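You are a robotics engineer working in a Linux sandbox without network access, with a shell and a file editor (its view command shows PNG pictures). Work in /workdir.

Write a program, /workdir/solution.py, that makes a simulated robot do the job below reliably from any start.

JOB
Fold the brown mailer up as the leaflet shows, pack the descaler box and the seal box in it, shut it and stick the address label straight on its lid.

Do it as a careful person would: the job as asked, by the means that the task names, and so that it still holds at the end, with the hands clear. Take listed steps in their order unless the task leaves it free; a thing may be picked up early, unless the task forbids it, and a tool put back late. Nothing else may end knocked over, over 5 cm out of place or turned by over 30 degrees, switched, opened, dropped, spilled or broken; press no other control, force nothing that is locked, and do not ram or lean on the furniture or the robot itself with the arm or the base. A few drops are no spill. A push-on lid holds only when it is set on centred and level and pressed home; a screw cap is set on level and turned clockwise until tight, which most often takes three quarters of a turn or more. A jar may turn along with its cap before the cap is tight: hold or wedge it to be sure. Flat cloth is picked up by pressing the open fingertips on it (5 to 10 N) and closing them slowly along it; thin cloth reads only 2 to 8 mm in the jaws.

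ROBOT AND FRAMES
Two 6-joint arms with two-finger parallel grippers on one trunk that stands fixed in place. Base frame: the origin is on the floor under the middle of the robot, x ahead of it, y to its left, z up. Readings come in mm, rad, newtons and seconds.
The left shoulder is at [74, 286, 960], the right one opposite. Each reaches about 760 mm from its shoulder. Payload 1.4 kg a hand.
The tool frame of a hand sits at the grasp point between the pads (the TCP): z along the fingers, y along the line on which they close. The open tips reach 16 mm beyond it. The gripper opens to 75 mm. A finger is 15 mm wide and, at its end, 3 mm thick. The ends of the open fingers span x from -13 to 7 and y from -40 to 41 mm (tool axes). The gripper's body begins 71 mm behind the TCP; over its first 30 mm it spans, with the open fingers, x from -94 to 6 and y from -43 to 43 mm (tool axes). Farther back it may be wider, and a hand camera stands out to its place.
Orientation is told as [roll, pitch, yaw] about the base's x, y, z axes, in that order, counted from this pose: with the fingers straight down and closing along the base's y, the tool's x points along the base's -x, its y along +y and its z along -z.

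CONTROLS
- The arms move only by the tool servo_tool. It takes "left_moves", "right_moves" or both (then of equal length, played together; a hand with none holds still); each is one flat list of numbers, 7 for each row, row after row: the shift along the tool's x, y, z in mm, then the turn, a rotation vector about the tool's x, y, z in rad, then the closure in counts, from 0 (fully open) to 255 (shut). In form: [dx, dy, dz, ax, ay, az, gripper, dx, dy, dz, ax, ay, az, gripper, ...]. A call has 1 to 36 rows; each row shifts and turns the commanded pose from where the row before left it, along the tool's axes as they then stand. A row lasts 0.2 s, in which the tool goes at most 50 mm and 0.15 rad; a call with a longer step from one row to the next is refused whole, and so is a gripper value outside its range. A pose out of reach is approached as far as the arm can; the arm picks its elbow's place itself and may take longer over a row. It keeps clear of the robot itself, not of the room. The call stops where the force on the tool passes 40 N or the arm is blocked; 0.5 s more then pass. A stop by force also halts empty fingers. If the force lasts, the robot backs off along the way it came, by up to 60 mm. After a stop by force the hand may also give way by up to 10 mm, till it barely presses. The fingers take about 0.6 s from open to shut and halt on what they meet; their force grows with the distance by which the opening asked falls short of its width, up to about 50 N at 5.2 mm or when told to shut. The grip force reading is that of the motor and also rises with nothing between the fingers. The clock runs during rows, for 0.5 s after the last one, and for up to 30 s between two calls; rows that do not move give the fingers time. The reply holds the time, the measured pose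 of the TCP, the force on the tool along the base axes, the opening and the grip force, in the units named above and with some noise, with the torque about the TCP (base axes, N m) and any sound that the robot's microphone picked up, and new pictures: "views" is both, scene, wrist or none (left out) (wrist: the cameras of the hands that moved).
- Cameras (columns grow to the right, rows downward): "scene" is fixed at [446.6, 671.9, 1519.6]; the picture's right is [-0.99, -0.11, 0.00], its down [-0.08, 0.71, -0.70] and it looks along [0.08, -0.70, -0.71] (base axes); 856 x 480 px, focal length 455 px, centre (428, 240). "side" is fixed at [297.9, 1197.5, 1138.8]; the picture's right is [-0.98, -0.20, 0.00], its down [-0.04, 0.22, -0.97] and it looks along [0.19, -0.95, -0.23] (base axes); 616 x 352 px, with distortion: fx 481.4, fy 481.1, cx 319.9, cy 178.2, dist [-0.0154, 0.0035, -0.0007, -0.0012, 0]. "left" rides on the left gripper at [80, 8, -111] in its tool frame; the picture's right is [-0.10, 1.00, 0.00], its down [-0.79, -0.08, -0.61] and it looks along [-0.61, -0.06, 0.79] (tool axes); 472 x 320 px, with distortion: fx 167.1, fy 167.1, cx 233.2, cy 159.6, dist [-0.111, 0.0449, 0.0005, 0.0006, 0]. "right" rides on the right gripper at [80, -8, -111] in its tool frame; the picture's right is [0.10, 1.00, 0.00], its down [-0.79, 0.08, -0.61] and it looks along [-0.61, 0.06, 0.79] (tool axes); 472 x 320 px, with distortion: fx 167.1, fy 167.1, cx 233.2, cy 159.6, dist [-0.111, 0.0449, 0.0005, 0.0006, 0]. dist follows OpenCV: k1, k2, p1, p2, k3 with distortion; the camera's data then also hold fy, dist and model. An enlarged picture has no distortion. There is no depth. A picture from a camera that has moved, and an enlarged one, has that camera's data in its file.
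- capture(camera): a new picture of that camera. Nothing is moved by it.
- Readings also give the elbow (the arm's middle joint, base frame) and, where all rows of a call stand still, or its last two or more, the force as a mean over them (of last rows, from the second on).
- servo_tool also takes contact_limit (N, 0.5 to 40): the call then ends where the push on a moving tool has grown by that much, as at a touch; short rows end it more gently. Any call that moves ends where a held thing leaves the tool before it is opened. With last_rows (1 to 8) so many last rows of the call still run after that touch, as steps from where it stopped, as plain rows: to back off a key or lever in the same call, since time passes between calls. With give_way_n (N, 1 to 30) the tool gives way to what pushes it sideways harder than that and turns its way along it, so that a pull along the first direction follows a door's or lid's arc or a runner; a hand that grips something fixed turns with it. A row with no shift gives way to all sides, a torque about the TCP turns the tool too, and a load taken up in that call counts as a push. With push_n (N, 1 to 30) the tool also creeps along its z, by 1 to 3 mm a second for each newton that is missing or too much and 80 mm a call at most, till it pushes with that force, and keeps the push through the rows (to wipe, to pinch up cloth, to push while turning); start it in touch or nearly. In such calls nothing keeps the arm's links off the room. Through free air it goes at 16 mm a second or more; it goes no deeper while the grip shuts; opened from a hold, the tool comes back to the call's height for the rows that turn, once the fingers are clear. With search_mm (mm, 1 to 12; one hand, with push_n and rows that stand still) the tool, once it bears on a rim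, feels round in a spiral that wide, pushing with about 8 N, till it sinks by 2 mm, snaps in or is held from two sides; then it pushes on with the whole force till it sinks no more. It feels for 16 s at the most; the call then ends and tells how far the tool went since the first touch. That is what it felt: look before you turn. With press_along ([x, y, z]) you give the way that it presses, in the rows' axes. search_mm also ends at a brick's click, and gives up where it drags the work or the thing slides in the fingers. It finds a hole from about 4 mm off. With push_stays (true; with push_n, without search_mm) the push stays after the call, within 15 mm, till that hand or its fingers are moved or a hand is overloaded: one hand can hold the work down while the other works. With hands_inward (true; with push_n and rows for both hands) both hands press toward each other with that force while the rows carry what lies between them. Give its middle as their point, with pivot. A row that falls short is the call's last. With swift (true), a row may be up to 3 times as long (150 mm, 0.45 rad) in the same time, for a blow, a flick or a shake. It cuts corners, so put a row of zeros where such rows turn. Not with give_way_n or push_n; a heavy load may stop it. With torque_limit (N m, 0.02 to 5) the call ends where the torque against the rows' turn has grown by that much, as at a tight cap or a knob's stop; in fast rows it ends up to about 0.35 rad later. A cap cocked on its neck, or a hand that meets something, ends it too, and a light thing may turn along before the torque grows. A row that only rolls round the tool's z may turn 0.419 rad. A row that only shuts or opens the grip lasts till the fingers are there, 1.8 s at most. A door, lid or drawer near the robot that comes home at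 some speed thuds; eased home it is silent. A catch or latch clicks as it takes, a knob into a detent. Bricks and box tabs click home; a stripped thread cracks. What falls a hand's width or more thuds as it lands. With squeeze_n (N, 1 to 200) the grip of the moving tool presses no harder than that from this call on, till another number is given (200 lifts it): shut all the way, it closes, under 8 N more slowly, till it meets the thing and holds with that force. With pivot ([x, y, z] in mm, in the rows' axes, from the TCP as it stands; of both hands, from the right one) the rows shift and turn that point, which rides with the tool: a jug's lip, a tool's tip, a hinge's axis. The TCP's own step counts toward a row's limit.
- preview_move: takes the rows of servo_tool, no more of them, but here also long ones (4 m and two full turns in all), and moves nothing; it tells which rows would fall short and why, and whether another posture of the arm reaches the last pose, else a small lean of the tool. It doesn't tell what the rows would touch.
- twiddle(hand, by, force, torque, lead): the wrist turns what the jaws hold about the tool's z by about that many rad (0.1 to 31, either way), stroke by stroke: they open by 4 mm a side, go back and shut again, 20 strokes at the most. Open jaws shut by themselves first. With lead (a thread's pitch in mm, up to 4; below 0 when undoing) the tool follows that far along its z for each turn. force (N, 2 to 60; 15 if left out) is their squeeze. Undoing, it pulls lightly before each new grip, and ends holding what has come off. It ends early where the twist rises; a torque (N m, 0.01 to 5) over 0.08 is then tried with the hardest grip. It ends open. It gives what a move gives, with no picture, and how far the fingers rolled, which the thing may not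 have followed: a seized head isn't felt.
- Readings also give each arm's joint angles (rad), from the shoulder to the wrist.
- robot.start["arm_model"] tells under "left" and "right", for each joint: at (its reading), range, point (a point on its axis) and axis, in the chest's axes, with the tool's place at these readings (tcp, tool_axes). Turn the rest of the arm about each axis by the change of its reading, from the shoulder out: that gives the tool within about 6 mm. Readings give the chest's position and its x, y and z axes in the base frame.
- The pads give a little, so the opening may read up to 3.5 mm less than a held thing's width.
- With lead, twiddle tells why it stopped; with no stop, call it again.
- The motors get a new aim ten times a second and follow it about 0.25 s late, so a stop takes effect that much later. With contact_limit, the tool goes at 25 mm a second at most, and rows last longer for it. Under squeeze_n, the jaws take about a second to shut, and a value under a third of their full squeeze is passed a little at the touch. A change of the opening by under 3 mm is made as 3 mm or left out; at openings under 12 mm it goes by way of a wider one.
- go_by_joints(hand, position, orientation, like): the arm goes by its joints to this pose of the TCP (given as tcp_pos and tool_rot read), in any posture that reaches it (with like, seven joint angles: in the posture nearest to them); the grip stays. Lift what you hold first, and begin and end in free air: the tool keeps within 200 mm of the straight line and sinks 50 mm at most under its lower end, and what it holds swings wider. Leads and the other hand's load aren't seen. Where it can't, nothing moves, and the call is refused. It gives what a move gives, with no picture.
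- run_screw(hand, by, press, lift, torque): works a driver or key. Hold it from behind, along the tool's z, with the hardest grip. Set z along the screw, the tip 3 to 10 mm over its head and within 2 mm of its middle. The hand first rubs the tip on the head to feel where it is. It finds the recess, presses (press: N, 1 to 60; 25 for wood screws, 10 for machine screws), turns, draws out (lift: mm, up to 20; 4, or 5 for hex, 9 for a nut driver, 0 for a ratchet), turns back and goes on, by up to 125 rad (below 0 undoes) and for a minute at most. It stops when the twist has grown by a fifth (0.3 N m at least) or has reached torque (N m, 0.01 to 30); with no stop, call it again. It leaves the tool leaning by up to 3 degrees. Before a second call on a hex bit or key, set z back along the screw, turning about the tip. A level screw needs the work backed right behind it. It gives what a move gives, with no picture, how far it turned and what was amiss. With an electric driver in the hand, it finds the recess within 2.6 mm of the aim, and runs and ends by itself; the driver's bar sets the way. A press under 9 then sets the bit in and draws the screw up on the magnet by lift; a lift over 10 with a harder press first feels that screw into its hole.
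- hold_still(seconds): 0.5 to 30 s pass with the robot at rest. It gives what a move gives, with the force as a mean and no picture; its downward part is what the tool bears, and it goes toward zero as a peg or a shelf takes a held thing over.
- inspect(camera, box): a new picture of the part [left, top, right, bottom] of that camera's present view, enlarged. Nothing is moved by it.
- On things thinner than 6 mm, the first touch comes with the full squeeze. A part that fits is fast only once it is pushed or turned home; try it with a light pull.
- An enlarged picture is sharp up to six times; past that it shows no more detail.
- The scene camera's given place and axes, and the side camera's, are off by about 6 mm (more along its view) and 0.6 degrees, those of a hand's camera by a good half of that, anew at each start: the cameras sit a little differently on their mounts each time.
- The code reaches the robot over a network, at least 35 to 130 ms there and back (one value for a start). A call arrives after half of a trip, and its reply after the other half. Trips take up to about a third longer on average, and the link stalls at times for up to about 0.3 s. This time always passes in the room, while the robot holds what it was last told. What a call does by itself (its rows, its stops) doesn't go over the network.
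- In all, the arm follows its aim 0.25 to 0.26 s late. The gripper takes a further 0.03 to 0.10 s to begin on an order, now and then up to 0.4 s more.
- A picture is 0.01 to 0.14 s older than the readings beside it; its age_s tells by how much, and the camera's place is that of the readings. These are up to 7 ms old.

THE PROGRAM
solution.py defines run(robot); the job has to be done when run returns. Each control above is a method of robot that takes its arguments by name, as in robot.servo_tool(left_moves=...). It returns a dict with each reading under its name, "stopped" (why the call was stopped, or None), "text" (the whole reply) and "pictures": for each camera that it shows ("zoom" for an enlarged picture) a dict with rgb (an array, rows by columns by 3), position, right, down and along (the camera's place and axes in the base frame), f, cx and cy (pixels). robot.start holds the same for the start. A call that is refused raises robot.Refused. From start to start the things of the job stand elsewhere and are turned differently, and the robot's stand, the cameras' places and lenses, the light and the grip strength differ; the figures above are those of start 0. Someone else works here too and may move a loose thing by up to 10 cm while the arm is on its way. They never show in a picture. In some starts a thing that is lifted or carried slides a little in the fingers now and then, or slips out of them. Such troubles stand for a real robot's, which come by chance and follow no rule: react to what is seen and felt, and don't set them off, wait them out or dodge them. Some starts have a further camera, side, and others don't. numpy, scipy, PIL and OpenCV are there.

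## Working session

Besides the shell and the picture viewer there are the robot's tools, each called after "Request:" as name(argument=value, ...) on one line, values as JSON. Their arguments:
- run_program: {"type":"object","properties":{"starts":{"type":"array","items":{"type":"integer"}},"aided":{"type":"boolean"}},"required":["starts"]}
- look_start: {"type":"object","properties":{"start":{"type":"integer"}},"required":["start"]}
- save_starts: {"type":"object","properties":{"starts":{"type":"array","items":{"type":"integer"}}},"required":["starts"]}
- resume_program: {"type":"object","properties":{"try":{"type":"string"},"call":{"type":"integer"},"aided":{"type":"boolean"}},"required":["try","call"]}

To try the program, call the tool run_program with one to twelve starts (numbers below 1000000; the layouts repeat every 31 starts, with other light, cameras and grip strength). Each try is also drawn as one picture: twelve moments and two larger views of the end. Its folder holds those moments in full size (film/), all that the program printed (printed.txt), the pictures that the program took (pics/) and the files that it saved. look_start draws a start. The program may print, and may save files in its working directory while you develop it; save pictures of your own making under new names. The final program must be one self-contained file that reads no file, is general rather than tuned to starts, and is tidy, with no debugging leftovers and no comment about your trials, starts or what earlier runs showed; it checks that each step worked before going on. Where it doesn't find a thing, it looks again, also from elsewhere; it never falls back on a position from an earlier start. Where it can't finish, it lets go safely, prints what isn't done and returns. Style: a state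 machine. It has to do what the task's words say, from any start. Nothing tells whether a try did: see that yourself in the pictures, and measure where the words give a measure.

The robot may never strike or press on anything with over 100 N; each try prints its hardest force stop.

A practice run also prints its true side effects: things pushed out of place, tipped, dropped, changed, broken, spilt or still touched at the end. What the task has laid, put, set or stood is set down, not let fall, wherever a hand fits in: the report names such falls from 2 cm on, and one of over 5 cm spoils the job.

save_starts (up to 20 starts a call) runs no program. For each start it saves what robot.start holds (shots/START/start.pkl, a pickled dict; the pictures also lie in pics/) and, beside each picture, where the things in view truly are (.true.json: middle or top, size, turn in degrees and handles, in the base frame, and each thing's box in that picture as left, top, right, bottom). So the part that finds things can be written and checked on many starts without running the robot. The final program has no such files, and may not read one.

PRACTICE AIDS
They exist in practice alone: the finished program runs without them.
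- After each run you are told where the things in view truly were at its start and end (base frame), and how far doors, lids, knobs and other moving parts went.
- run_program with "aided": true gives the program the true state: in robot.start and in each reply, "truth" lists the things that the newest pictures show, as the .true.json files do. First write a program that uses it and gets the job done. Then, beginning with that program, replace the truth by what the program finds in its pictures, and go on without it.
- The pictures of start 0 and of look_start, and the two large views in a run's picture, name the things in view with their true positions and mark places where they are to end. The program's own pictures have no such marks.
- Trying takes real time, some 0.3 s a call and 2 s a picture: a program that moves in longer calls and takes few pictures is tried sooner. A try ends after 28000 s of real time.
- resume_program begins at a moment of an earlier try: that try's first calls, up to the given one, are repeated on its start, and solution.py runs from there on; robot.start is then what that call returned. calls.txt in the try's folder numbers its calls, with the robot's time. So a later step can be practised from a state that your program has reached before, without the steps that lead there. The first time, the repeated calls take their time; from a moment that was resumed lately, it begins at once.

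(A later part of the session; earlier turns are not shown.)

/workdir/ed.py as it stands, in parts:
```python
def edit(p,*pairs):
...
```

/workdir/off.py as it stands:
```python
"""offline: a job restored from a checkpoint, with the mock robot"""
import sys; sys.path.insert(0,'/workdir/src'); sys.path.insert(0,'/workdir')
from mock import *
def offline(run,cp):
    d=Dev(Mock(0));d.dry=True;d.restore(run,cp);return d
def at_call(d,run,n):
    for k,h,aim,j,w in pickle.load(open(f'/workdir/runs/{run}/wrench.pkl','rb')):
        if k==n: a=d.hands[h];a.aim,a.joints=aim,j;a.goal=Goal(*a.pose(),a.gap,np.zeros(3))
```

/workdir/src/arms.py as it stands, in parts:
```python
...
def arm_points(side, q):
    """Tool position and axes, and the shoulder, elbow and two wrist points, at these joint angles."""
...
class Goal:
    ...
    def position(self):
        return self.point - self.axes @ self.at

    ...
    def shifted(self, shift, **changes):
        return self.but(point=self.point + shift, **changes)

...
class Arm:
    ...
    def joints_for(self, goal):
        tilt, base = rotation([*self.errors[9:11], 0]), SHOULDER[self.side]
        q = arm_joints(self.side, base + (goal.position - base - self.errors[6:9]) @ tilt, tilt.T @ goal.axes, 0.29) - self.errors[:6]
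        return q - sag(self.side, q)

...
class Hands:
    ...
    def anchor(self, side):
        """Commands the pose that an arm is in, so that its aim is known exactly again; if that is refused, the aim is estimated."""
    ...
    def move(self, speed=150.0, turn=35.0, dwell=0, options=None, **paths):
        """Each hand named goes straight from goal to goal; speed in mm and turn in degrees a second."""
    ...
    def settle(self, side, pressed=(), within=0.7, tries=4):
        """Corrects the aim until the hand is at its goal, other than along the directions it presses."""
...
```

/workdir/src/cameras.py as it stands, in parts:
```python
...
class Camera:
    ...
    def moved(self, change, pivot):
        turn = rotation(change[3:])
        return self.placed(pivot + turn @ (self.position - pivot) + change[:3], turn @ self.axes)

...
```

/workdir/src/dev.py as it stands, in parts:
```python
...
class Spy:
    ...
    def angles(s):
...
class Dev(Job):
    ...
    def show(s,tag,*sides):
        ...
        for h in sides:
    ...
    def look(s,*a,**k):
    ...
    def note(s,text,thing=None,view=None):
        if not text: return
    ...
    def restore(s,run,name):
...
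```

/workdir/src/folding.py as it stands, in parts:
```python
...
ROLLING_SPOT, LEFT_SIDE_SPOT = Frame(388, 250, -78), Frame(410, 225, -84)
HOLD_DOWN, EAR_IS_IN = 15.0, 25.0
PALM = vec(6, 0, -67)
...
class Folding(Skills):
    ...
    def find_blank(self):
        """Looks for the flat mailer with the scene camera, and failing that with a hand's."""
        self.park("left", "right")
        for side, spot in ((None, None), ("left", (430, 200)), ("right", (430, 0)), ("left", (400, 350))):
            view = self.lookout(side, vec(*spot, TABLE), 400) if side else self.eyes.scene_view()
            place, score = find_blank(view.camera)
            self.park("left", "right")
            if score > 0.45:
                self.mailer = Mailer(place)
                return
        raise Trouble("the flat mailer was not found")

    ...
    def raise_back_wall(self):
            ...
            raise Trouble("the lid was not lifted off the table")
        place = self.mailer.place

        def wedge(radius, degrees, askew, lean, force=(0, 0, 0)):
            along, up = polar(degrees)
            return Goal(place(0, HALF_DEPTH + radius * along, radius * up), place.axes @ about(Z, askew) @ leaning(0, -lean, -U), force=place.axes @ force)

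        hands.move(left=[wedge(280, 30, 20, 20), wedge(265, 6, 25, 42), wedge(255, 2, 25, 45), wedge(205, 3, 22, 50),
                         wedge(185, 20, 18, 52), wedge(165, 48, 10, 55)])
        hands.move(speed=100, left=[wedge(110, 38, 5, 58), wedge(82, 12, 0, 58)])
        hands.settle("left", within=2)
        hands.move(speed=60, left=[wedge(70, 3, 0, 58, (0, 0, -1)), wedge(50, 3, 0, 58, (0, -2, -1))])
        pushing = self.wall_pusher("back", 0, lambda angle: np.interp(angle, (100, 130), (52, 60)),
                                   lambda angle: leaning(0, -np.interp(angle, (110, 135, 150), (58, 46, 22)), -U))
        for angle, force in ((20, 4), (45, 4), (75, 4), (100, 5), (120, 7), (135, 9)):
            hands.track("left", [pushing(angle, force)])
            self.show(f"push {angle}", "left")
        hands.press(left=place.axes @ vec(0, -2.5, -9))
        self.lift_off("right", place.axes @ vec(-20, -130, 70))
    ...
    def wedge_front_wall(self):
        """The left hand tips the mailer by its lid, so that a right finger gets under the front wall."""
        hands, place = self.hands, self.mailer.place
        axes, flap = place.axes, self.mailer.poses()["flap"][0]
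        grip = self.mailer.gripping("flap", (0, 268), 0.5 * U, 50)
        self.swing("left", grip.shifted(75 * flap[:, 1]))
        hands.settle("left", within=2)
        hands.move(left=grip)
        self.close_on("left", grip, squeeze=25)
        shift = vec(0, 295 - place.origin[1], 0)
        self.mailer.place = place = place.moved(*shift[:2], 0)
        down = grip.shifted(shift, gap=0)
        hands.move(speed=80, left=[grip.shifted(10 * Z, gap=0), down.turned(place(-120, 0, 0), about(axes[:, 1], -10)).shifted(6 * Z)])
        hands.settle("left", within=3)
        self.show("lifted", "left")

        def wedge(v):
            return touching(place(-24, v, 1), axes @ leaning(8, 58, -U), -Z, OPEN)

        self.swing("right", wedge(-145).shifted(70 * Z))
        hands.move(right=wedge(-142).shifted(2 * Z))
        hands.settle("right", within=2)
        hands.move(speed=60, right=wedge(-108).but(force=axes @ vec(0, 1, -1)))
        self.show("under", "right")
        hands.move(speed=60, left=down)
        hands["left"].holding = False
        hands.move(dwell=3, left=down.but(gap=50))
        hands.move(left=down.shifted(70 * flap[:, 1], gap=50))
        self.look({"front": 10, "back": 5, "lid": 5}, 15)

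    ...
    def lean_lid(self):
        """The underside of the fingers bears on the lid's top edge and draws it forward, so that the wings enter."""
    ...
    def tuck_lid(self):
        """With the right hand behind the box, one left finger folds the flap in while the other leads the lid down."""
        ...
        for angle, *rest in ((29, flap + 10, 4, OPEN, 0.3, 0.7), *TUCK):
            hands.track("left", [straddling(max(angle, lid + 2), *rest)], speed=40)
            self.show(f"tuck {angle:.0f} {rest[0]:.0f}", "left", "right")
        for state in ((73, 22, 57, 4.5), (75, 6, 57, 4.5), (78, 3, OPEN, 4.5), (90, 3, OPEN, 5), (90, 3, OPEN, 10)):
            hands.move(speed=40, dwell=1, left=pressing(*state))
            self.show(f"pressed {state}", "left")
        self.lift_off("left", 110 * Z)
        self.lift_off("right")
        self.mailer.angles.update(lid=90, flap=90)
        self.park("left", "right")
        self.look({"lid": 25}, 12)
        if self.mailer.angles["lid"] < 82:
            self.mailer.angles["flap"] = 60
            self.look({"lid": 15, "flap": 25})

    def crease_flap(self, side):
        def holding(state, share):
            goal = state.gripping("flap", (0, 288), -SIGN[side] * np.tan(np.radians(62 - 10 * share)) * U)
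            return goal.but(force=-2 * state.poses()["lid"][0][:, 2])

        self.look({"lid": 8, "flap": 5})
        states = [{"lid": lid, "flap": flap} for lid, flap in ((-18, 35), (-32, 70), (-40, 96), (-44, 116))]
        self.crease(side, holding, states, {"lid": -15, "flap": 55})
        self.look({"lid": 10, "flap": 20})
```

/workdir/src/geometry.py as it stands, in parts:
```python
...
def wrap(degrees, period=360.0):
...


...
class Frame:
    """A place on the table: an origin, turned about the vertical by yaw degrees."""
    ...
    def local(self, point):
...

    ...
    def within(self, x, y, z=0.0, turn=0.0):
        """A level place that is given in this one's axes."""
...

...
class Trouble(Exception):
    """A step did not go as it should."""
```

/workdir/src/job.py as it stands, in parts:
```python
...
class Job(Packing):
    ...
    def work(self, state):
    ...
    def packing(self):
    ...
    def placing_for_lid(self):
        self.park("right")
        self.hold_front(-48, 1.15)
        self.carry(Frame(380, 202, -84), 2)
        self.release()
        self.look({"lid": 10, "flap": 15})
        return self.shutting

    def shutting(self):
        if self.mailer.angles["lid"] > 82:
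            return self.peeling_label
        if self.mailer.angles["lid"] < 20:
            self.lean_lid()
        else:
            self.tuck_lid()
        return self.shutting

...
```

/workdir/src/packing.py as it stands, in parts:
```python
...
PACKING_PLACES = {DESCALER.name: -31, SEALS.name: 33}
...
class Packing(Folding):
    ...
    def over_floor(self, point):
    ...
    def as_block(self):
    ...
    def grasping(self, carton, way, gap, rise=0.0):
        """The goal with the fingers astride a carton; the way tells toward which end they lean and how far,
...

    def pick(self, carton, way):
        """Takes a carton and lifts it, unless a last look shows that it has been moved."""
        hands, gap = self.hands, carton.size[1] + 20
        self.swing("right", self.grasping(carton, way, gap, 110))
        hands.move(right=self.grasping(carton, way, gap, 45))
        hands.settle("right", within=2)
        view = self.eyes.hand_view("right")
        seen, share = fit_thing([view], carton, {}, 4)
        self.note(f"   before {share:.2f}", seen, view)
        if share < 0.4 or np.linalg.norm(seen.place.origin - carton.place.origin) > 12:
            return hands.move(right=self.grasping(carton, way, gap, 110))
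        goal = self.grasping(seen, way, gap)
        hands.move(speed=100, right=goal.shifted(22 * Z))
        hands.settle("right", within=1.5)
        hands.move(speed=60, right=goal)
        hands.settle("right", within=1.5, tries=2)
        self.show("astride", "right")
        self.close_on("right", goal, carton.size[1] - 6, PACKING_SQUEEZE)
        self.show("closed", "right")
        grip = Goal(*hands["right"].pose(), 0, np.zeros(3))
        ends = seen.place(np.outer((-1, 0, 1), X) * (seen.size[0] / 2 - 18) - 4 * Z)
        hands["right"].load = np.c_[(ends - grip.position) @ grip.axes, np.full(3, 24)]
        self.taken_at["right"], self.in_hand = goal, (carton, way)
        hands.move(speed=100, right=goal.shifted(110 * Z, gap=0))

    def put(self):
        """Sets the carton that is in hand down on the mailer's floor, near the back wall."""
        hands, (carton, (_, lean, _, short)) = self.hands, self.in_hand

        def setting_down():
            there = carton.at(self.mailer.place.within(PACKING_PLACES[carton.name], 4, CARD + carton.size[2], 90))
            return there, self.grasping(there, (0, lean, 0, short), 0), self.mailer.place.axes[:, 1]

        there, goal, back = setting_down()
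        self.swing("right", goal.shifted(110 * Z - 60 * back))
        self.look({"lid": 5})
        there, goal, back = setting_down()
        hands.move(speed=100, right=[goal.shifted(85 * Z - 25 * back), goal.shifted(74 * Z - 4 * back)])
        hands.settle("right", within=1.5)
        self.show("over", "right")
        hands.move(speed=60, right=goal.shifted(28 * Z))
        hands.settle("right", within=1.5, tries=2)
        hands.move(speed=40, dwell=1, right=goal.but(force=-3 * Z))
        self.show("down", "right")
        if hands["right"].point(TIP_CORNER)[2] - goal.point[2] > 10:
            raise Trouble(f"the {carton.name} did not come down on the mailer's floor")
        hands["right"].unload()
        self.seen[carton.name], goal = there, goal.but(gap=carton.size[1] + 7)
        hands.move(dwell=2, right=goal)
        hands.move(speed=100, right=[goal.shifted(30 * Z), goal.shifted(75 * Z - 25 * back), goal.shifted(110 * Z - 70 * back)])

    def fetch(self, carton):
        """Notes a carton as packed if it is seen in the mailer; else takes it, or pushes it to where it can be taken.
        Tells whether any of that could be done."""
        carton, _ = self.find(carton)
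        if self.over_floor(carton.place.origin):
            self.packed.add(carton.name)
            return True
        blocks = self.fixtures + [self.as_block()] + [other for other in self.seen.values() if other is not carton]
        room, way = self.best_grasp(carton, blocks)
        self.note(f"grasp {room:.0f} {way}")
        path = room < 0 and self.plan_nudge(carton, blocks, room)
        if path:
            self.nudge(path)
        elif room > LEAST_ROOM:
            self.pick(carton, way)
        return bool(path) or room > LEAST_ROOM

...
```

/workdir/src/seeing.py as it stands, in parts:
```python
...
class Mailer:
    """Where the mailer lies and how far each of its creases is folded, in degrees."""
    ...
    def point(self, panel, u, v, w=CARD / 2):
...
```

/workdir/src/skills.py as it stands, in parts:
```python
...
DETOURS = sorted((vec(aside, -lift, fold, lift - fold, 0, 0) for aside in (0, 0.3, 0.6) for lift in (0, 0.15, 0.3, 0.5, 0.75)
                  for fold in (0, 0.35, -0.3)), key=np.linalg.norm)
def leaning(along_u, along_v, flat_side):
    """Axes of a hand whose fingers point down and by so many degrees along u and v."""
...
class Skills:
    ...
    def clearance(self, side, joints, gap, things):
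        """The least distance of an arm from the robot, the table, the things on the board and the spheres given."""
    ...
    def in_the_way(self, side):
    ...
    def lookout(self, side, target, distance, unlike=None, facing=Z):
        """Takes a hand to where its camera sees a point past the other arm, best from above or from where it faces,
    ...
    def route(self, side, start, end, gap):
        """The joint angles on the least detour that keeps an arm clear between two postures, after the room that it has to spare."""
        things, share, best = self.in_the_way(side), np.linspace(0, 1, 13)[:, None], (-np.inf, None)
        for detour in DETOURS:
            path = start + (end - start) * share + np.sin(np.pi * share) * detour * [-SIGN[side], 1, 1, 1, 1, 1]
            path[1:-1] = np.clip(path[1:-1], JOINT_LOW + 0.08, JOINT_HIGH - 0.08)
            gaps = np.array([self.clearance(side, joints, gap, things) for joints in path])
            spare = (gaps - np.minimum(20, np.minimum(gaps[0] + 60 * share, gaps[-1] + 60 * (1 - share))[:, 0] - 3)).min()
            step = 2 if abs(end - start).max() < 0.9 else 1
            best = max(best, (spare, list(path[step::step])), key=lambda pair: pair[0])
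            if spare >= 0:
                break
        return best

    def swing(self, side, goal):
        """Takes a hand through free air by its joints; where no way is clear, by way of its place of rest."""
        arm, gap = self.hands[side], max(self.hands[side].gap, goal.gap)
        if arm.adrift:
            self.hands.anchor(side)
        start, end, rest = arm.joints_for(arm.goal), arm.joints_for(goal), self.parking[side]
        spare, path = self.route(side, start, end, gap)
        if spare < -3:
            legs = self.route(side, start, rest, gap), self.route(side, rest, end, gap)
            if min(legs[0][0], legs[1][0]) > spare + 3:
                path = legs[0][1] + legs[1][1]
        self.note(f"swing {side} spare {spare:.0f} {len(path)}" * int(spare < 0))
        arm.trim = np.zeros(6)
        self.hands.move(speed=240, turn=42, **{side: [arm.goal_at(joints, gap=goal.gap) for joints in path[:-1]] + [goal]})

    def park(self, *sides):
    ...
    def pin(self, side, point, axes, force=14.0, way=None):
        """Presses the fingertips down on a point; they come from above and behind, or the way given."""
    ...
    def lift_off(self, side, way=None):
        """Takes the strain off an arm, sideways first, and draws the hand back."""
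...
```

View /workdir/pics/m.png

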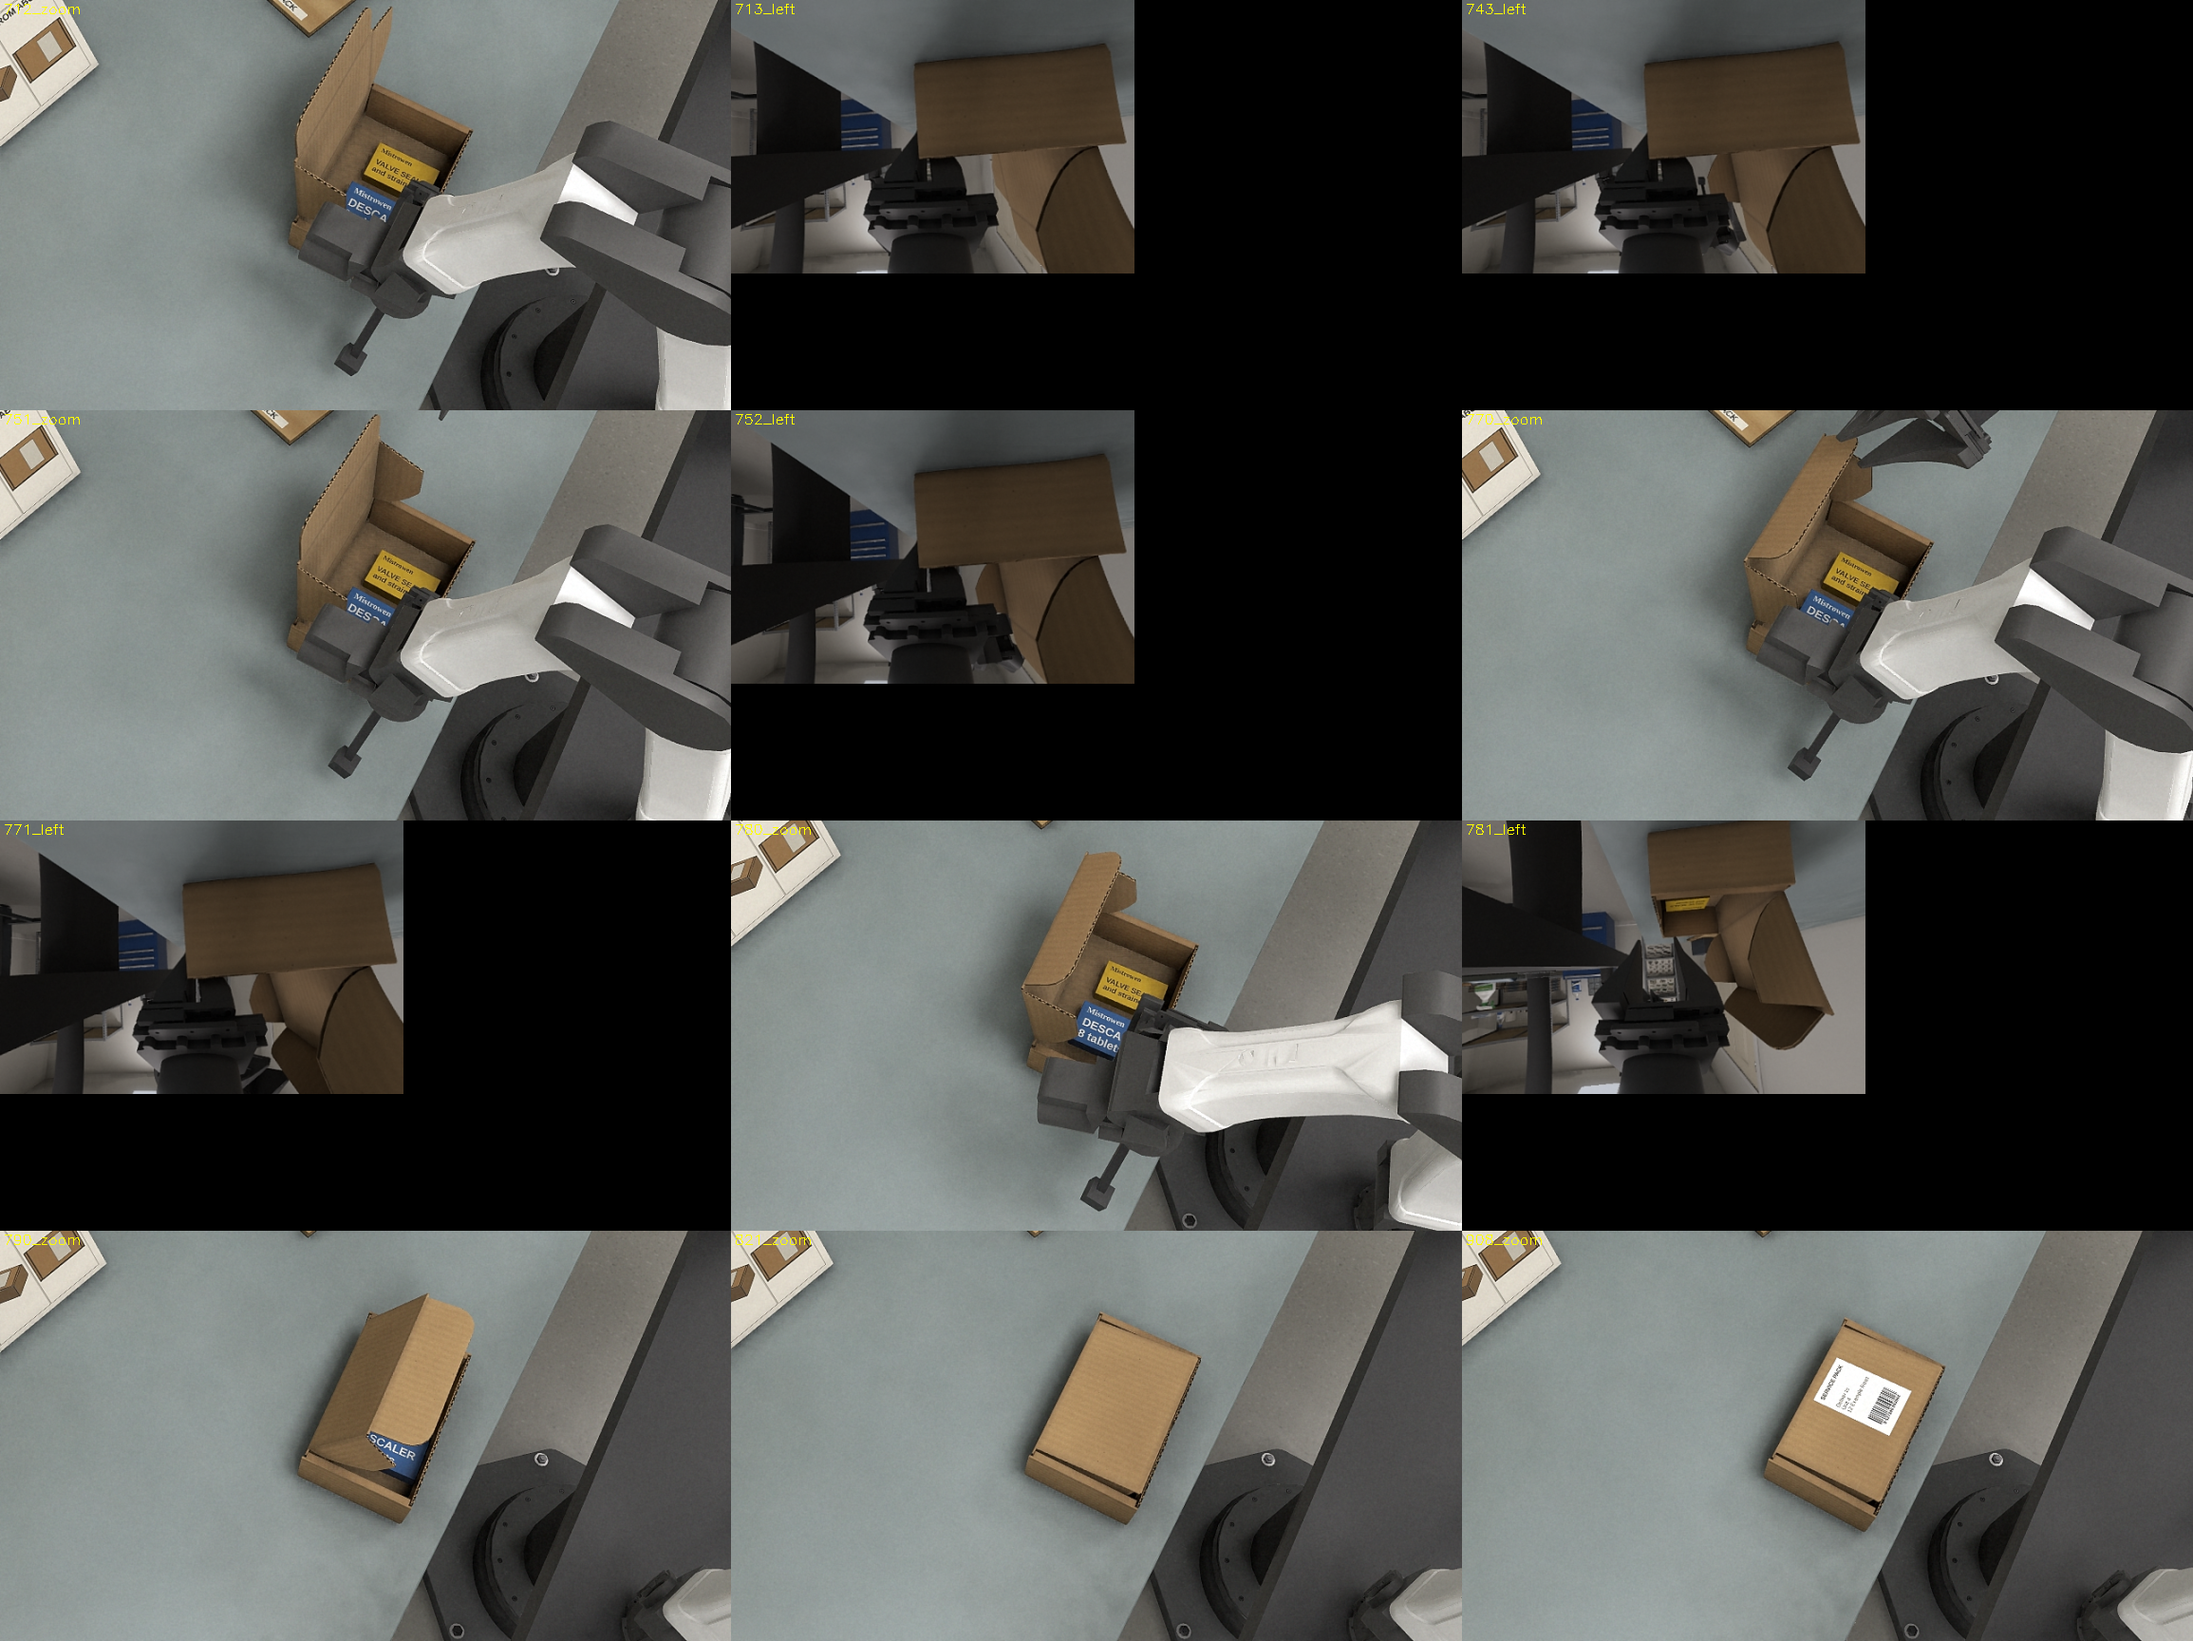

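```bash
cd /workdir && cp -r src old/src_112 && python3 - <<'E'
from ed import edit
edit('src/skills.py',
(('        things, share, best = self.in_the_way(side)','        return best\n'),
'''        travel = np.linalg.norm(np.diff([arm_points(side, q)[0] for q in np.linspace(start, end, 7)], axis=0), axis=1).sum()
        fineness = 1 + int(travel / 300)
        things, share, best = self.in_the_way(side), np.linspace(0, 1, 12 * fineness + 1), (-np.inf, None)
        first, last = (self.clearance(side, joints, gap, things) for joints in (start, end))
        wanted = np.minimum(20, np.minimum(first + 60 * share, last + 60 * (1 - share)) - 3)
        for detour in DETOURS:
            path = start + np.outer(share, end - start) + np.outer(np.sin(np.pi * share), detour * [-SIGN[side], 1, 1, 1, 1, 1])
            path[1:-1] = np.clip(path[1:-1], JOINT_LOW + 0.08, JOINT_HIGH - 0.08)
            spare, step = np.inf, fineness * (2 if abs(end - start).max() < 0.9 else 1)
            for joints, room in zip(path, wanted):
                if spare > best[0]:
                    spare = min(spare, self.clearance(side, joints, gap, things) - room)
            best = max(best, (spare, list(path[step::step])), key=lambda pair: pair[0])
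            if spare >= 0:
                break
'''),
(('        """Takes a hand through free air by its joints; where no way is clear, by way of its place of rest."""','        self.note(f"swing'),
'''        """Takes a hand through free air by its joints; where no way is clear, by way of a place high above either end or of its place of rest."""
        arm, gap = self.hands[side], max(self.hands[side].gap, goal.gap)
        if arm.adrift:
            self.hands.anchor(side)
        start, end = arm.joints_for(arm.goal), arm.joints_for(goal)
        spare, path = self.route(side, start, end, gap)
        above = [there.shifted(rise * Z) for there in (arm.goal, goal) for rise in (90, 180)]
        for between in [self.parking[side]] + [arm.joints_for(there) for there in above if self.room(side, [there]) > 0]:
            if spare < -3:
                legs = self.route(side, start, between, gap), self.route(side, between, end, gap)
                if min(legs[0][0], legs[1][0]) > spare + 3:
                    spare, path = min(legs[0][0], legs[1][0]), legs[0][1] + legs[1][1]
'''))
E
sed -n '/def route/,/def park/p' src/skills.py; cat ed.py
```

```text
    def route(self, side, start, end, gap):
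        """The joint angles on the least detour that keeps an arm clear between two postures, after the room that it has to spare."""
        travel = np.linalg.norm(np.diff([arm_points(side, q)[0] for q in np.linspace(start, end, 7)], axis=0), axis=1).sum()
        fineness = 1 + int(travel / 300)
        things, share, best = self.in_the_way(side), np.linspace(0, 1, 12 * fineness + 1), (-np.inf, None)
        first, last = (self.clearance(side, joints, gap, things) for joints in (start, end))
        wanted = np.minimum(20, np.minimum(first + 60 * share, last + 60 * (1 - share)) - 3)
        for detour in DETOURS:
            path = start + np.outer(share, end - start) + np.outer(np.sin(np.pi * share), detour * [-SIGN[side], 1, 1, 1, 1, 1])
            path[1:-1] = np.clip(path[1:-1], JOINT_LOW + 0.08, JOINT_HIGH - 0.08)
            spare, step = np.inf, fineness * (2 if abs(end - start).max() < 0.9 else 1)
            for joints, room in zip(path, wanted):
                if spare > best[0]:
                    spare = min(spare, self.clearance(side, joints, gap, things) - room)
            best = max(best, (spare, list(path[step::step])), key=lambda pair: pair[0])
            if spare >= 0:
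                break
        return best

    def swing(self, side, goal):
        """Takes a hand through free air by its joints; where no way is clear, by way of a place high above either end or of its place of rest."""
        arm, gap = self.hands[side], max(self.hands[side].gap, goal.gap)
        if arm.adrift:
            self.hands.anchor(side)
        start, end = arm.joints_for(arm.goal), arm.joints_for(goal)
        spare, path = self.route(side, start, end, gap)
        above = [there.shifted(rise * Z) for there in (arm.goal, goal) for rise in (90, 180)]
        for between in [self.parking[side]] + [arm.joints_for(there) for there in above if self.room(side, [there]) > 0]:
            if spare < -3:
                legs = self.route(side, start, between, gap), self.route(side, between, end, gap)
                if min(legs[0][0], legs[1][0]) > spare + 3:
                    spare, path = min(legs[0][0], legs[1][0]), legs[0][1] + legs[1][1]
        self.note(f"swing {side} spare {spare:.0f} {len(path)}" * int(spare < 0))
        arm.trim = np.zeros(6)
        self.hands.move(speed=240, turn=42, **{side: [arm.goal_at(joints, gap=goal.gap) for joints in path[:-1]] + [goal]})

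    def park(self, *sides):
def edit(p,*pairs):
    s=open(p).read()
    for a,b in pairs:
        if isinstance(a,tuple):
            i=s.index(a[0]);j=s.index(a[1],i);s=s[:i]+b+s[j:]
        else:
            assert s.count(a)==1,(p,a,s.count(a));s=s.replace(a,b)
    open(p,'w').write(s)
```

```bash
cd /workdir && python3 - <<'E'
from ed import edit
edit('src/folding.py',
('''                         wedge(185, 20, 18, 52), wedge(165, 48, 10, 55)])
        hands.move(speed=100, left=[wedge(110, 38, 5, 58), wedge(82, 12, 0, 58)])
''','''                         wedge(185, 20, 18, 52), wedge(165, 48, 10, 55), wedge(148, 59, 8, 56)])
        hands.move(speed=100, left=[wedge(102, 48, 5, 58), wedge(82, 12, 0, 58)])
'''),
('''        down = grip.shifted(shift, gap=0)
''','''        down = grip.shifted(1.12 * shift, gap=0)
'''),
('''        self.swing("right", wedge(-145).shifted(70 * Z))
        hands.move(right=wedge(-142).shifted(2 * Z))
''','''        self.swing("right", wedge(-150).shifted(70 * Z))
        hands.move(right=[wedge(-165).shifted(45 * Z), wedge(-165).shifted(2 * Z)])
'''))
edit('src/packing.py',
(('        """Sets the carton that is in hand down','        self.show("down"'),
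'''        """Lowers the carton that is in hand into the mailer, brings it up against the back wall and sets it down."""
        hands, (carton, (_, lean, _, short)) = self.hands, self.in_hand

        def setting_down():
            spot = PACKING_PLACES[carton.name], HALF_DEPTH + 2 - carton.size[0] / 2
            there = carton.at(self.mailer.place.within(*spot, CARD + carton.size[2], 90))
            return there, self.grasping(there, (0, lean, 0, short), 0), self.mailer.place.axes[:, 1]

        there, goal, back = setting_down()
        self.swing("right", goal.shifted(110 * Z - 75 * back))
        self.look({"lid": 5})
        there, goal, back = setting_down()
        hands.move(speed=100, right=[goal.shifted(85 * Z - 40 * back), goal.shifted(74 * Z - 19 * back)])
        hands.settle("right", within=1.5)
        self.show("over", "right")
        hands.move(speed=60, right=goal.shifted(28 * Z - 15 * back))
        hands.settle("right", within=1.5, tries=2)
        hands.move(speed=40, dwell=1, right=[goal.shifted(10 * Z - 12 * back), goal.shifted(8 * Z + 3 * back), goal.but(force=-3 * Z)])
'''),
('''        hands.move(speed=100, right=[goal.shifted(30 * Z), goal.shifted(75 * Z - 25 * back), goal.shifted(110 * Z - 70 * back)])
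''','''        hands.move(speed=100, right=[goal.shifted(30 * Z - 5 * back), goal.shifted(75 * Z - 40 * back), goal.shifted(110 * Z - 85 * back)])
'''),
(('        if self.over_floor(carton.place.origin):\n','        blocks = self.fixtures + [self.as_block()]'),
'''        if self.over_floor(carton.place.origin):
            self.look({"lid": 5})
            return self.tidy(carton)
'''),
('''    def fetch(self, carton):
        """Notes a carton as packed if it is seen in the mailer; else takes it, or pushes it to where it can be taken.
''','''    def tidy(self, carton):
        """Notes a carton in the mailer as packed if it leaves room for the flap and the wings, and else takes it up again."""
        corners = self.mailer.place.local(carton.place(np.c_[carton.outline, np.zeros(4)]))
        askew = wrap(carton.place.yaw - self.mailer.place.yaw - 90)
        self.note(f"in box u {abs(corners[:, 0]).max():.0f} v {corners[:, 1].min():.0f} askew {askew:.0f}")
        if corners[:, 1].min() > 9 - HALF_DEPTH and abs(corners[:, 0]).max() < WING_HINGE - 6:
            self.packed.add(carton.name)
        elif abs(wrap(askew, 180)) < 25:
            self.pick(carton, (180 * (abs(askew) > 90), 32, 0, -4), 9)
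        else:
            raise Trouble(f"the {carton.name} lies askew in the mailer")
        return True

    def fetch(self, carton):
        """Checks a carton that is seen in the mailer; any other it takes, or pushes to where it can be taken.
'''),
('''    def pick(self, carton, way):
        """Takes a carton and lifts it, unless a last look shows that it has been moved."""
        hands, gap = self.hands, carton.size[1] + 20
''','''    def pick(self, carton, way, play=20):
        """Takes a carton and lifts it, unless a last look shows that it has been moved."""
        hands, gap = self.hands, carton.size[1] + play
'''))
E
cp driver.py solution.py; cat driver.py; python3 mock.py 0 2>&1 | cut -c1-200; grep swing /tmp/mock/out.txt
```

```text
import sys; sys.path.insert(0,'/workdir/src')
from dev import *
@quietly
def run(d):
    d.touching=tuple(PANELS);d.most=3;d.until=None
    d.work(d.fetching)
MOCK raising_back raise_back_wall 116 {'arms': 13}
MOCK raising_back raise_back_wall 118 {'arms': 14}
MOCK raising_back lift_off 191 {'arms': 11}
MOCK raising_front swing 123 {'left reach': ((0.08), '[21. 30. 70. 83. 62. 18.]')}
MOCK raising_front wedge_front_wall 150 {'right feeder': 2}
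MOCK raising_front wedge_front_wall 152 {'right feeder': 9}
MOCK raising_front lift_front_wall 183 {'arms(aim)': 5}
MOCK folding_right_ fold_ear 300 {'right feeder': 12}
MOCK folding_right_ fold_ear 306 {'right feeder': 11}
MOCK folding_right_ fold_ear 302 {'right feeder': 5}
MOCK raising_right_ raise_side 335 {'left reach': ((0.09), '[ 25.  22. 122.  44.  67. 113.]')}
MOCK raising_right_ raise_side 342 {'left reach': ((0.1), '[ 25.  23. 123.  43.  67. 112.]')}
MOCK raising_right_ carry 267 {'right feeder': 1}
MOCK raising_right_ carry 270 {'right feeder': 1}
MOCK raising_right_ raise_side 365 {'right feeder': 1}
MOCK raising_right_ raise_side 372 {'right feeder': 1}
MOCK raising_right_ raise_side 374 {'right feeder': 1}
MOCK raising_right_ raise_side 375 {'right feeder': 1}
MOCK rolling_right_ roll_side 417 {'right feeder': 6}
MOCK rolling_right_ roll_side 420 {'right feeder': 8}
MOCK shutting lean_lid 541 {'left trunk': -2}
MOCK shutting swing 123 {'right feeder': 5}
MOCK shutting pin 164 {'right feeder': -6}
MOCK shutting pin 166 {'right feeder': -9}
MOCK shutting bear_down 172 {'right feeder': -9}
MOCK shutting lift_off 191 {'right feeder': -7}
mock done []
```

```bash
cd /workdir && sed -i 's/shift = vec(0, 295 - place.origin\[1\], 0)/shift = vec(0, 303 - place.origin[1], 0)/; s/wedge(-165).shifted(45 \* Z), wedge(-165)/wedge(-162).shifted(45 * Z), wedge(-162)/' src/folding.py && python3 mock.py 0 2>&1 | cut -c1-200 | grep -E 'raising_(front|back)|done'; python3 - <<'E'
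from off import *
d=offline('112_start80','raising_front');at_call(d,'112_start80',216)
d.mailer=Mailer(Frame(410,291,7.6),dict(d.mailer.angles,back=96,lid=-3,front=20));a=d.hands['left'];a.gap=24
start,end=a.joints_for(a.goal),d.parking['left']
things=d.in_the_way('left')
import time;t=time.time()
sp,path=d.route('left',start,end,75);print(sp,time.time()-t)
for q in [start]+path[:5]: print(np.round(q,2).tolist(),arm_points('left',q)[0].round(),round(d.clearance('left',q,75,things)))
def mv(**k):
    for g in k['left']: print(g.position.round(),round(d.clearance('left',a.joints_for(g),75,things)),end='; ')
d.hands.move=mv;d.park('left');print(time.time()-t)
E
```

```text
MOCK raising_back raise_back_wall 116 {'arms': 13}
MOCK raising_back raise_back_wall 118 {'arms': 14}
MOCK raising_back lift_off 191 {'arms': 11}
MOCK raising_front swing 123 {'left reach': ((0.08), '[21. 30. 70. 83. 62. 18.]')}
MOCK raising_front wedge_front_wall 150 {'right feeder': 9}
MOCK raising_front lift_front_wall 183 {'arms(aim)': 4}
mock done []
0.5558328181247392 1.3125932216644287
[0.02, 0.72, 1.43, 1.06, 1.68, -0.16] [432. 318. 837.] -8
[0.23, 0.47, 1.37, 1.36, 1.67, -0.14] [385. 386. 951.] -6
[0.43, 0.23, 1.32, 1.46, 1.66, -0.13] [ 341.  440. 1040.] 59
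[0.62, 0.01, 1.27, 1.46, 1.66, -0.12] [ 294.  480. 1113.] 154
[0.8, -0.17, 1.24, 1.46, 1.65, -0.1] [ 238.  497. 1168.] 164
[0.97, -0.3, 1.23, 1.46, 1.64, -0.09] [ 188.  497. 1202.] 166
[390. 380. 951.] -6; [ 348.  437. 1043.] 59; [ 300.  480. 1119.] 154; [ 242.  499. 1177.] 164; [ 190.  501. 1212.] 166; [ 151.  500. 1228.] 169; [ 124.  502. 1226.] 171; [ 105.  513. 1208.] 173; [  90.  530. 1176.] 174; [  76.  546. 1132.] 176; [  63.  554. 1078.] 158; [  51.  576. 1023.] 102; 2.7212891578674316
```

```bash
cd /workdir && for r in runs/1[01]*_start*; do grep -h 'pressed (90, 3, 75.0, 10)' $r/log.txt 2>/dev/null | sed "s/^/${r:5} /; s/pressed (90, 3, 75.0, 10)//; s/lbe.*LID/LID/; s/rbe.*TF/TF/" | cut -c1-120;  grep -A3 'pressed (90, 3, 75.0, 10)' $r/log.txt 2>/dev/null | grep -o 'seen q.*lid=[0-9]*'; done; grep -h 'dabbed 8' runs/11*/log.txt | cut -c1-60
```

```text
106_start2 #766  |l e-1,5,-2 F0,-1,-8 o38 | 375,195,741 y-85 B=91 F=89 LID=91 TF=88
seen q0.80 [379.2 200. ] -84.5 lid=97
107_start2 #796  |l e3,3,-2 F1,-0,-9 o32 | 374,194,741 y-88 B=90 F=89 LI=98 lw=92 LO=89 LT=81 LID=91 RI=95 rw=92 RT=83 T
seen q1.00 [378.1 198.8] -87.6 lid=99
110_start62 #771  |l e-2,-1,-1 F1,1,-14 o42 | 359,201,741 y-85 B=91 F=89 LID=91 TF=88
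seen q1.00 [361.  196.4] -85.9 lid=90
110_start63 #732  |l e-1,-5,-3 F1,1,-13 o44 | 371,195,741 y-86 B=91 F=89 LID=91 TF=88
seen q0.94 [362. 197.] -85.6 lid=90
110_start65 #823  |l e-2,-0,-3 F0,0,-11 o48 | 383,203,741 y-86 B=91 F=89 LID=91 TF=88
seen q1.00 [369.3 199. ] -86.5 lid=90
110_start67 #898  |l e-2,0,-4 F0,-0,-9 o40 | 375,198,741 y-85 B=91 F=89 LID=91 TF=88
seen q0.52 [373.  201.4] -85.4 lid=33
seen q0.68 [372.1 201.6] -85.4 lid=83
110_start68 #773  |l e-6,-6,-3 F0,0,-12 o39 | 353,202,741 y-88 B=91 F=89 LID=91 TF=88
seen q0.96 [356.1 201. ] -88.3 lid=90
112_start70 #759  |l e-1,2,6 F1,2,-17 o48 | 377,203,741 y-85 B=90 F=88 LID=81 TF=96
seen q0.94 [371.1 199.8] -86.3 lid=90
112_start71 #788  |l e-3,-2,-4 F0,-1,-8 o39 | 371,199,741 y-87 B=91 F=89 LID=91 TF=88
seen q0.74 [363.7 200.2] -87.4 lid=131
112_start76 #796  |l e-3,-1,0 F1,0,-14 o41 | 357,194,741 y-85 B=91 F=89 LID=91 TF=88
seen q1.00 [363.2 197. ] -85.5 lid=90
112_start79 #805  |l e-4,-9,-2 F1,0,-14 o40 | 357,199,741 y-88 B=91 F=89 LID=91 TF=88
seen q1.00 [355.8 198.3] -88.2 lid=90
#840 dabbed 8 |l e-0,-1,-2 F-0,0,1 o4 | 360,201,741 y-85 B=9
#793 dabbed 8 |l e-2,-2,-5 F0,0,1 o2 | 370,195,741 y-86 B=91
#898 dabbed 8 |l e-1,-4,-9 F-0,0,2 o5 | 383,203,741 y-86 B=9
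#972 dabbed 8 |l e1,-1,-3 F-0,0,2 o5 | 374,198,741 y-86 B=91
#843 dabbed 8 |l e-3,0,-2 F0,0,1 o3 | 354,202,741 y-88 B=91 
#825 dabbed 8 |l e0,11,0 F0,-1,-1 o11 | 362,200,741 y-88 B=9
#877 dabbed 8 |l e-3,-1,-3 F0,-0,2 o3 | 376,198,741 y-86 B=9
#860 dabbed 8 |l e-4,-2,-5 F0,0,2 o5 | 357,194,741 y-85 B=91
#869 dabbed 8 |l e-0,-0,-5 F0,0,1 o2 | 357,199,741 y-88 B=91
```

```bash
cd /workdir && python3 - <<'E'
from ed import edit
edit('src/folding.py',
(('''        self.mailer.angles.update(lid=90, flap=90)
        self.park("left", "right")''','    def crease_flap'),
'''        self.look_at_lid()

    def press_lid(self):
        """Presses a lid home that stands a little open with its flap tucked in."""
        place = self.mailer.place
        self.pin("left", self.mailer.point("lid", 0, FLAP_HINGE - 20, 0), place.axes @ leaning(0, 0, -V))
        self.hands.move(speed=40, dwell=3, left=self.hands["left"].goal.but(point=place(0, 20 - HALF_DEPTH, WALL)))
        self.lift_off("left", 110 * Z)
        self.look_at_lid()

    def look_at_lid(self):
        """Measures a lid that should be shut; from behind, its front edge shows against the table if it is not quite so."""
        self.mailer.angles.update(lid=88, flap=90)
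        self.park("left", "right")
        self.look({"lid": 25}, 12)
        if self.mailer.angles["lid"] < LID_IS_TUCKED:
            self.mailer.angles["flap"] = 60
            self.look({"lid": 15, "flap": 25})
        if self.mailer.angles["lid"] > LID_IS_TUCKED:
            self.mailer.angles.update(lid=84, flap=94)
            self.lookout("left", self.mailer.place(0, 0, WALL), 300, facing=self.mailer.place.axes[:, 1])
            self.look({"lid": 8}, 5)
            self.mailer.angles["lid"] = min(90, self.mailer.angles["lid"])
            self.park("left")

'''),
('HOLD_DOWN, EAR_IS_IN = 15.0, 25.0','HOLD_DOWN, EAR_IS_IN, LID_IS_TUCKED, LID_IS_SHUT = 15.0, 25.0, 70.0, 85.0'))
edit('src/job.py',
(('        if self.mailer.angles["lid"] > 82:','        return self.shutting\n\n    def peeling'),
'''        if self.mailer.angles["lid"] > LID_IS_SHUT:
            return self.peeling_label
        if self.mailer.angles["lid"] < 20:
            self.lean_lid()
        elif self.mailer.angles["lid"] < LID_IS_TUCKED:
            self.tuck_lid()
        else:
            self.press_lid()
            if self.mailer.angles["lid"] < LID_IS_SHUT:
                raise Trouble("the lid does not come down")
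'''),
('''        self.park("left", "right")
        self.look({"lid": 15})
        if self.mailer.angles["lid"] < 80:
''','''        self.look_at_lid()
        if self.mailer.angles["lid"] < LID_IS_SHUT:
'''))
E
python3 mock.py 0 2>&1 | cut -c1-200 | grep -E 'shutting|packing|check|done'; grep -E 'checkpoint (shutting|packing|raising_(back|front))' runs/112_start7[012]/log.txt runs/112_start80/log.txt
```

```text
MOCK shutting lean_lid 541 {'left trunk': -2}
MOCK shutting swing 123 {'right feeder': 5}
MOCK shutting pin 164 {'right feeder': -6}
MOCK shutting pin 166 {'right feeder': -9}
MOCK shutting bear_down 172 {'right feeder': -9}
MOCK shutting lift_off 191 {'right feeder': -7}
mock done ['#467 TROUBLE the lid does not come down []\n', '#478 TROUBLE the lid does not come down []\n', '#489 TROUBLE the lid does not come down []\n']
runs/112_start70/log.txt:checkpoint raising_back call 140
runs/112_start70/log.txt:checkpoint raising_back2 call 186
runs/112_start70/log.txt:checkpoint raising_front call 186
runs/112_start70/log.txt:checkpoint raising_front2 call 246
runs/112_start70/log.txt:checkpoint packing call 520
runs/112_start70/log.txt:checkpoint packing2 call 548
runs/112_start70/log.txt:checkpoint packing3 call 551
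runs/112_start70/log.txt:checkpoint packing4 call 578
runs/112_start70/log.txt:checkpoint packing5 call 581
runs/112_start70/log.txt:checkpoint shutting call 725
runs/112_start70/log.txt:checkpoint shutting2 call 734
runs/112_start70/log.txt:checkpoint shutting3 call 764
runs/112_start71/log.txt:checkpoint raising_back call 157
runs/112_start71/log.txt:checkpoint raising_back2 call 203
runs/112_start71/log.txt:checkpoint raising_front call 203
runs/112_start71/log.txt:checkpoint raising_front2 call 257
runs/112_start71/log.txt:checkpoint packing call 539
runs/112_start71/log.txt:checkpoint packing2 call 575
runs/112_start71/log.txt:checkpoint packing3 call 578
runs/112_start71/log.txt:checkpoint packing4 call 604
runs/112_start71/log.txt:checkpoint packing5 call 607
runs/112_start71/log.txt:checkpoint shutting call 754
runs/112_start71/log.txt:checkpoint shutting2 call 764
runs/112_start71/log.txt:checkpoint shutting3 call 793
runs/112_start72/log.txt:checkpoint raising_back call 165
runs/112_start72/log.txt:checkpoint raising_back2 call 205
runs/112_start72/log.txt:checkpoint raising_back3 call 264
runs/112_start72/log.txt:checkpoint raising_front call 264
runs/112_start72/log.txt:checkpoint raising_front2 call 330
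runs/112_start72/log.txt:checkpoint raising_front3 call 340
runs/112_start80/log.txt:checkpoint raising_back call 121
runs/112_start80/log.txt:checkpoint raising_back2 call 174
runs/112_start80/log.txt:checkpoint raising_front call 174
```

```bash
cd /workdir && sed -i 's/self.mailer.angles.update(lid=84, flap=94)/self.mailer.angles.update(lid=86, flap=92)/' src/folding.py && cat > solution.py <<'E'
import sys; sys.path.insert(0,'/workdir/src')
from dev import *
@experiment
def run(d):
    d.restore('112_start70','shutting3');d.most=2;d.until='peeling_label'
    d.look_at_lid()
    d.work(d.shutting)
E
```

```text
(no output)
```

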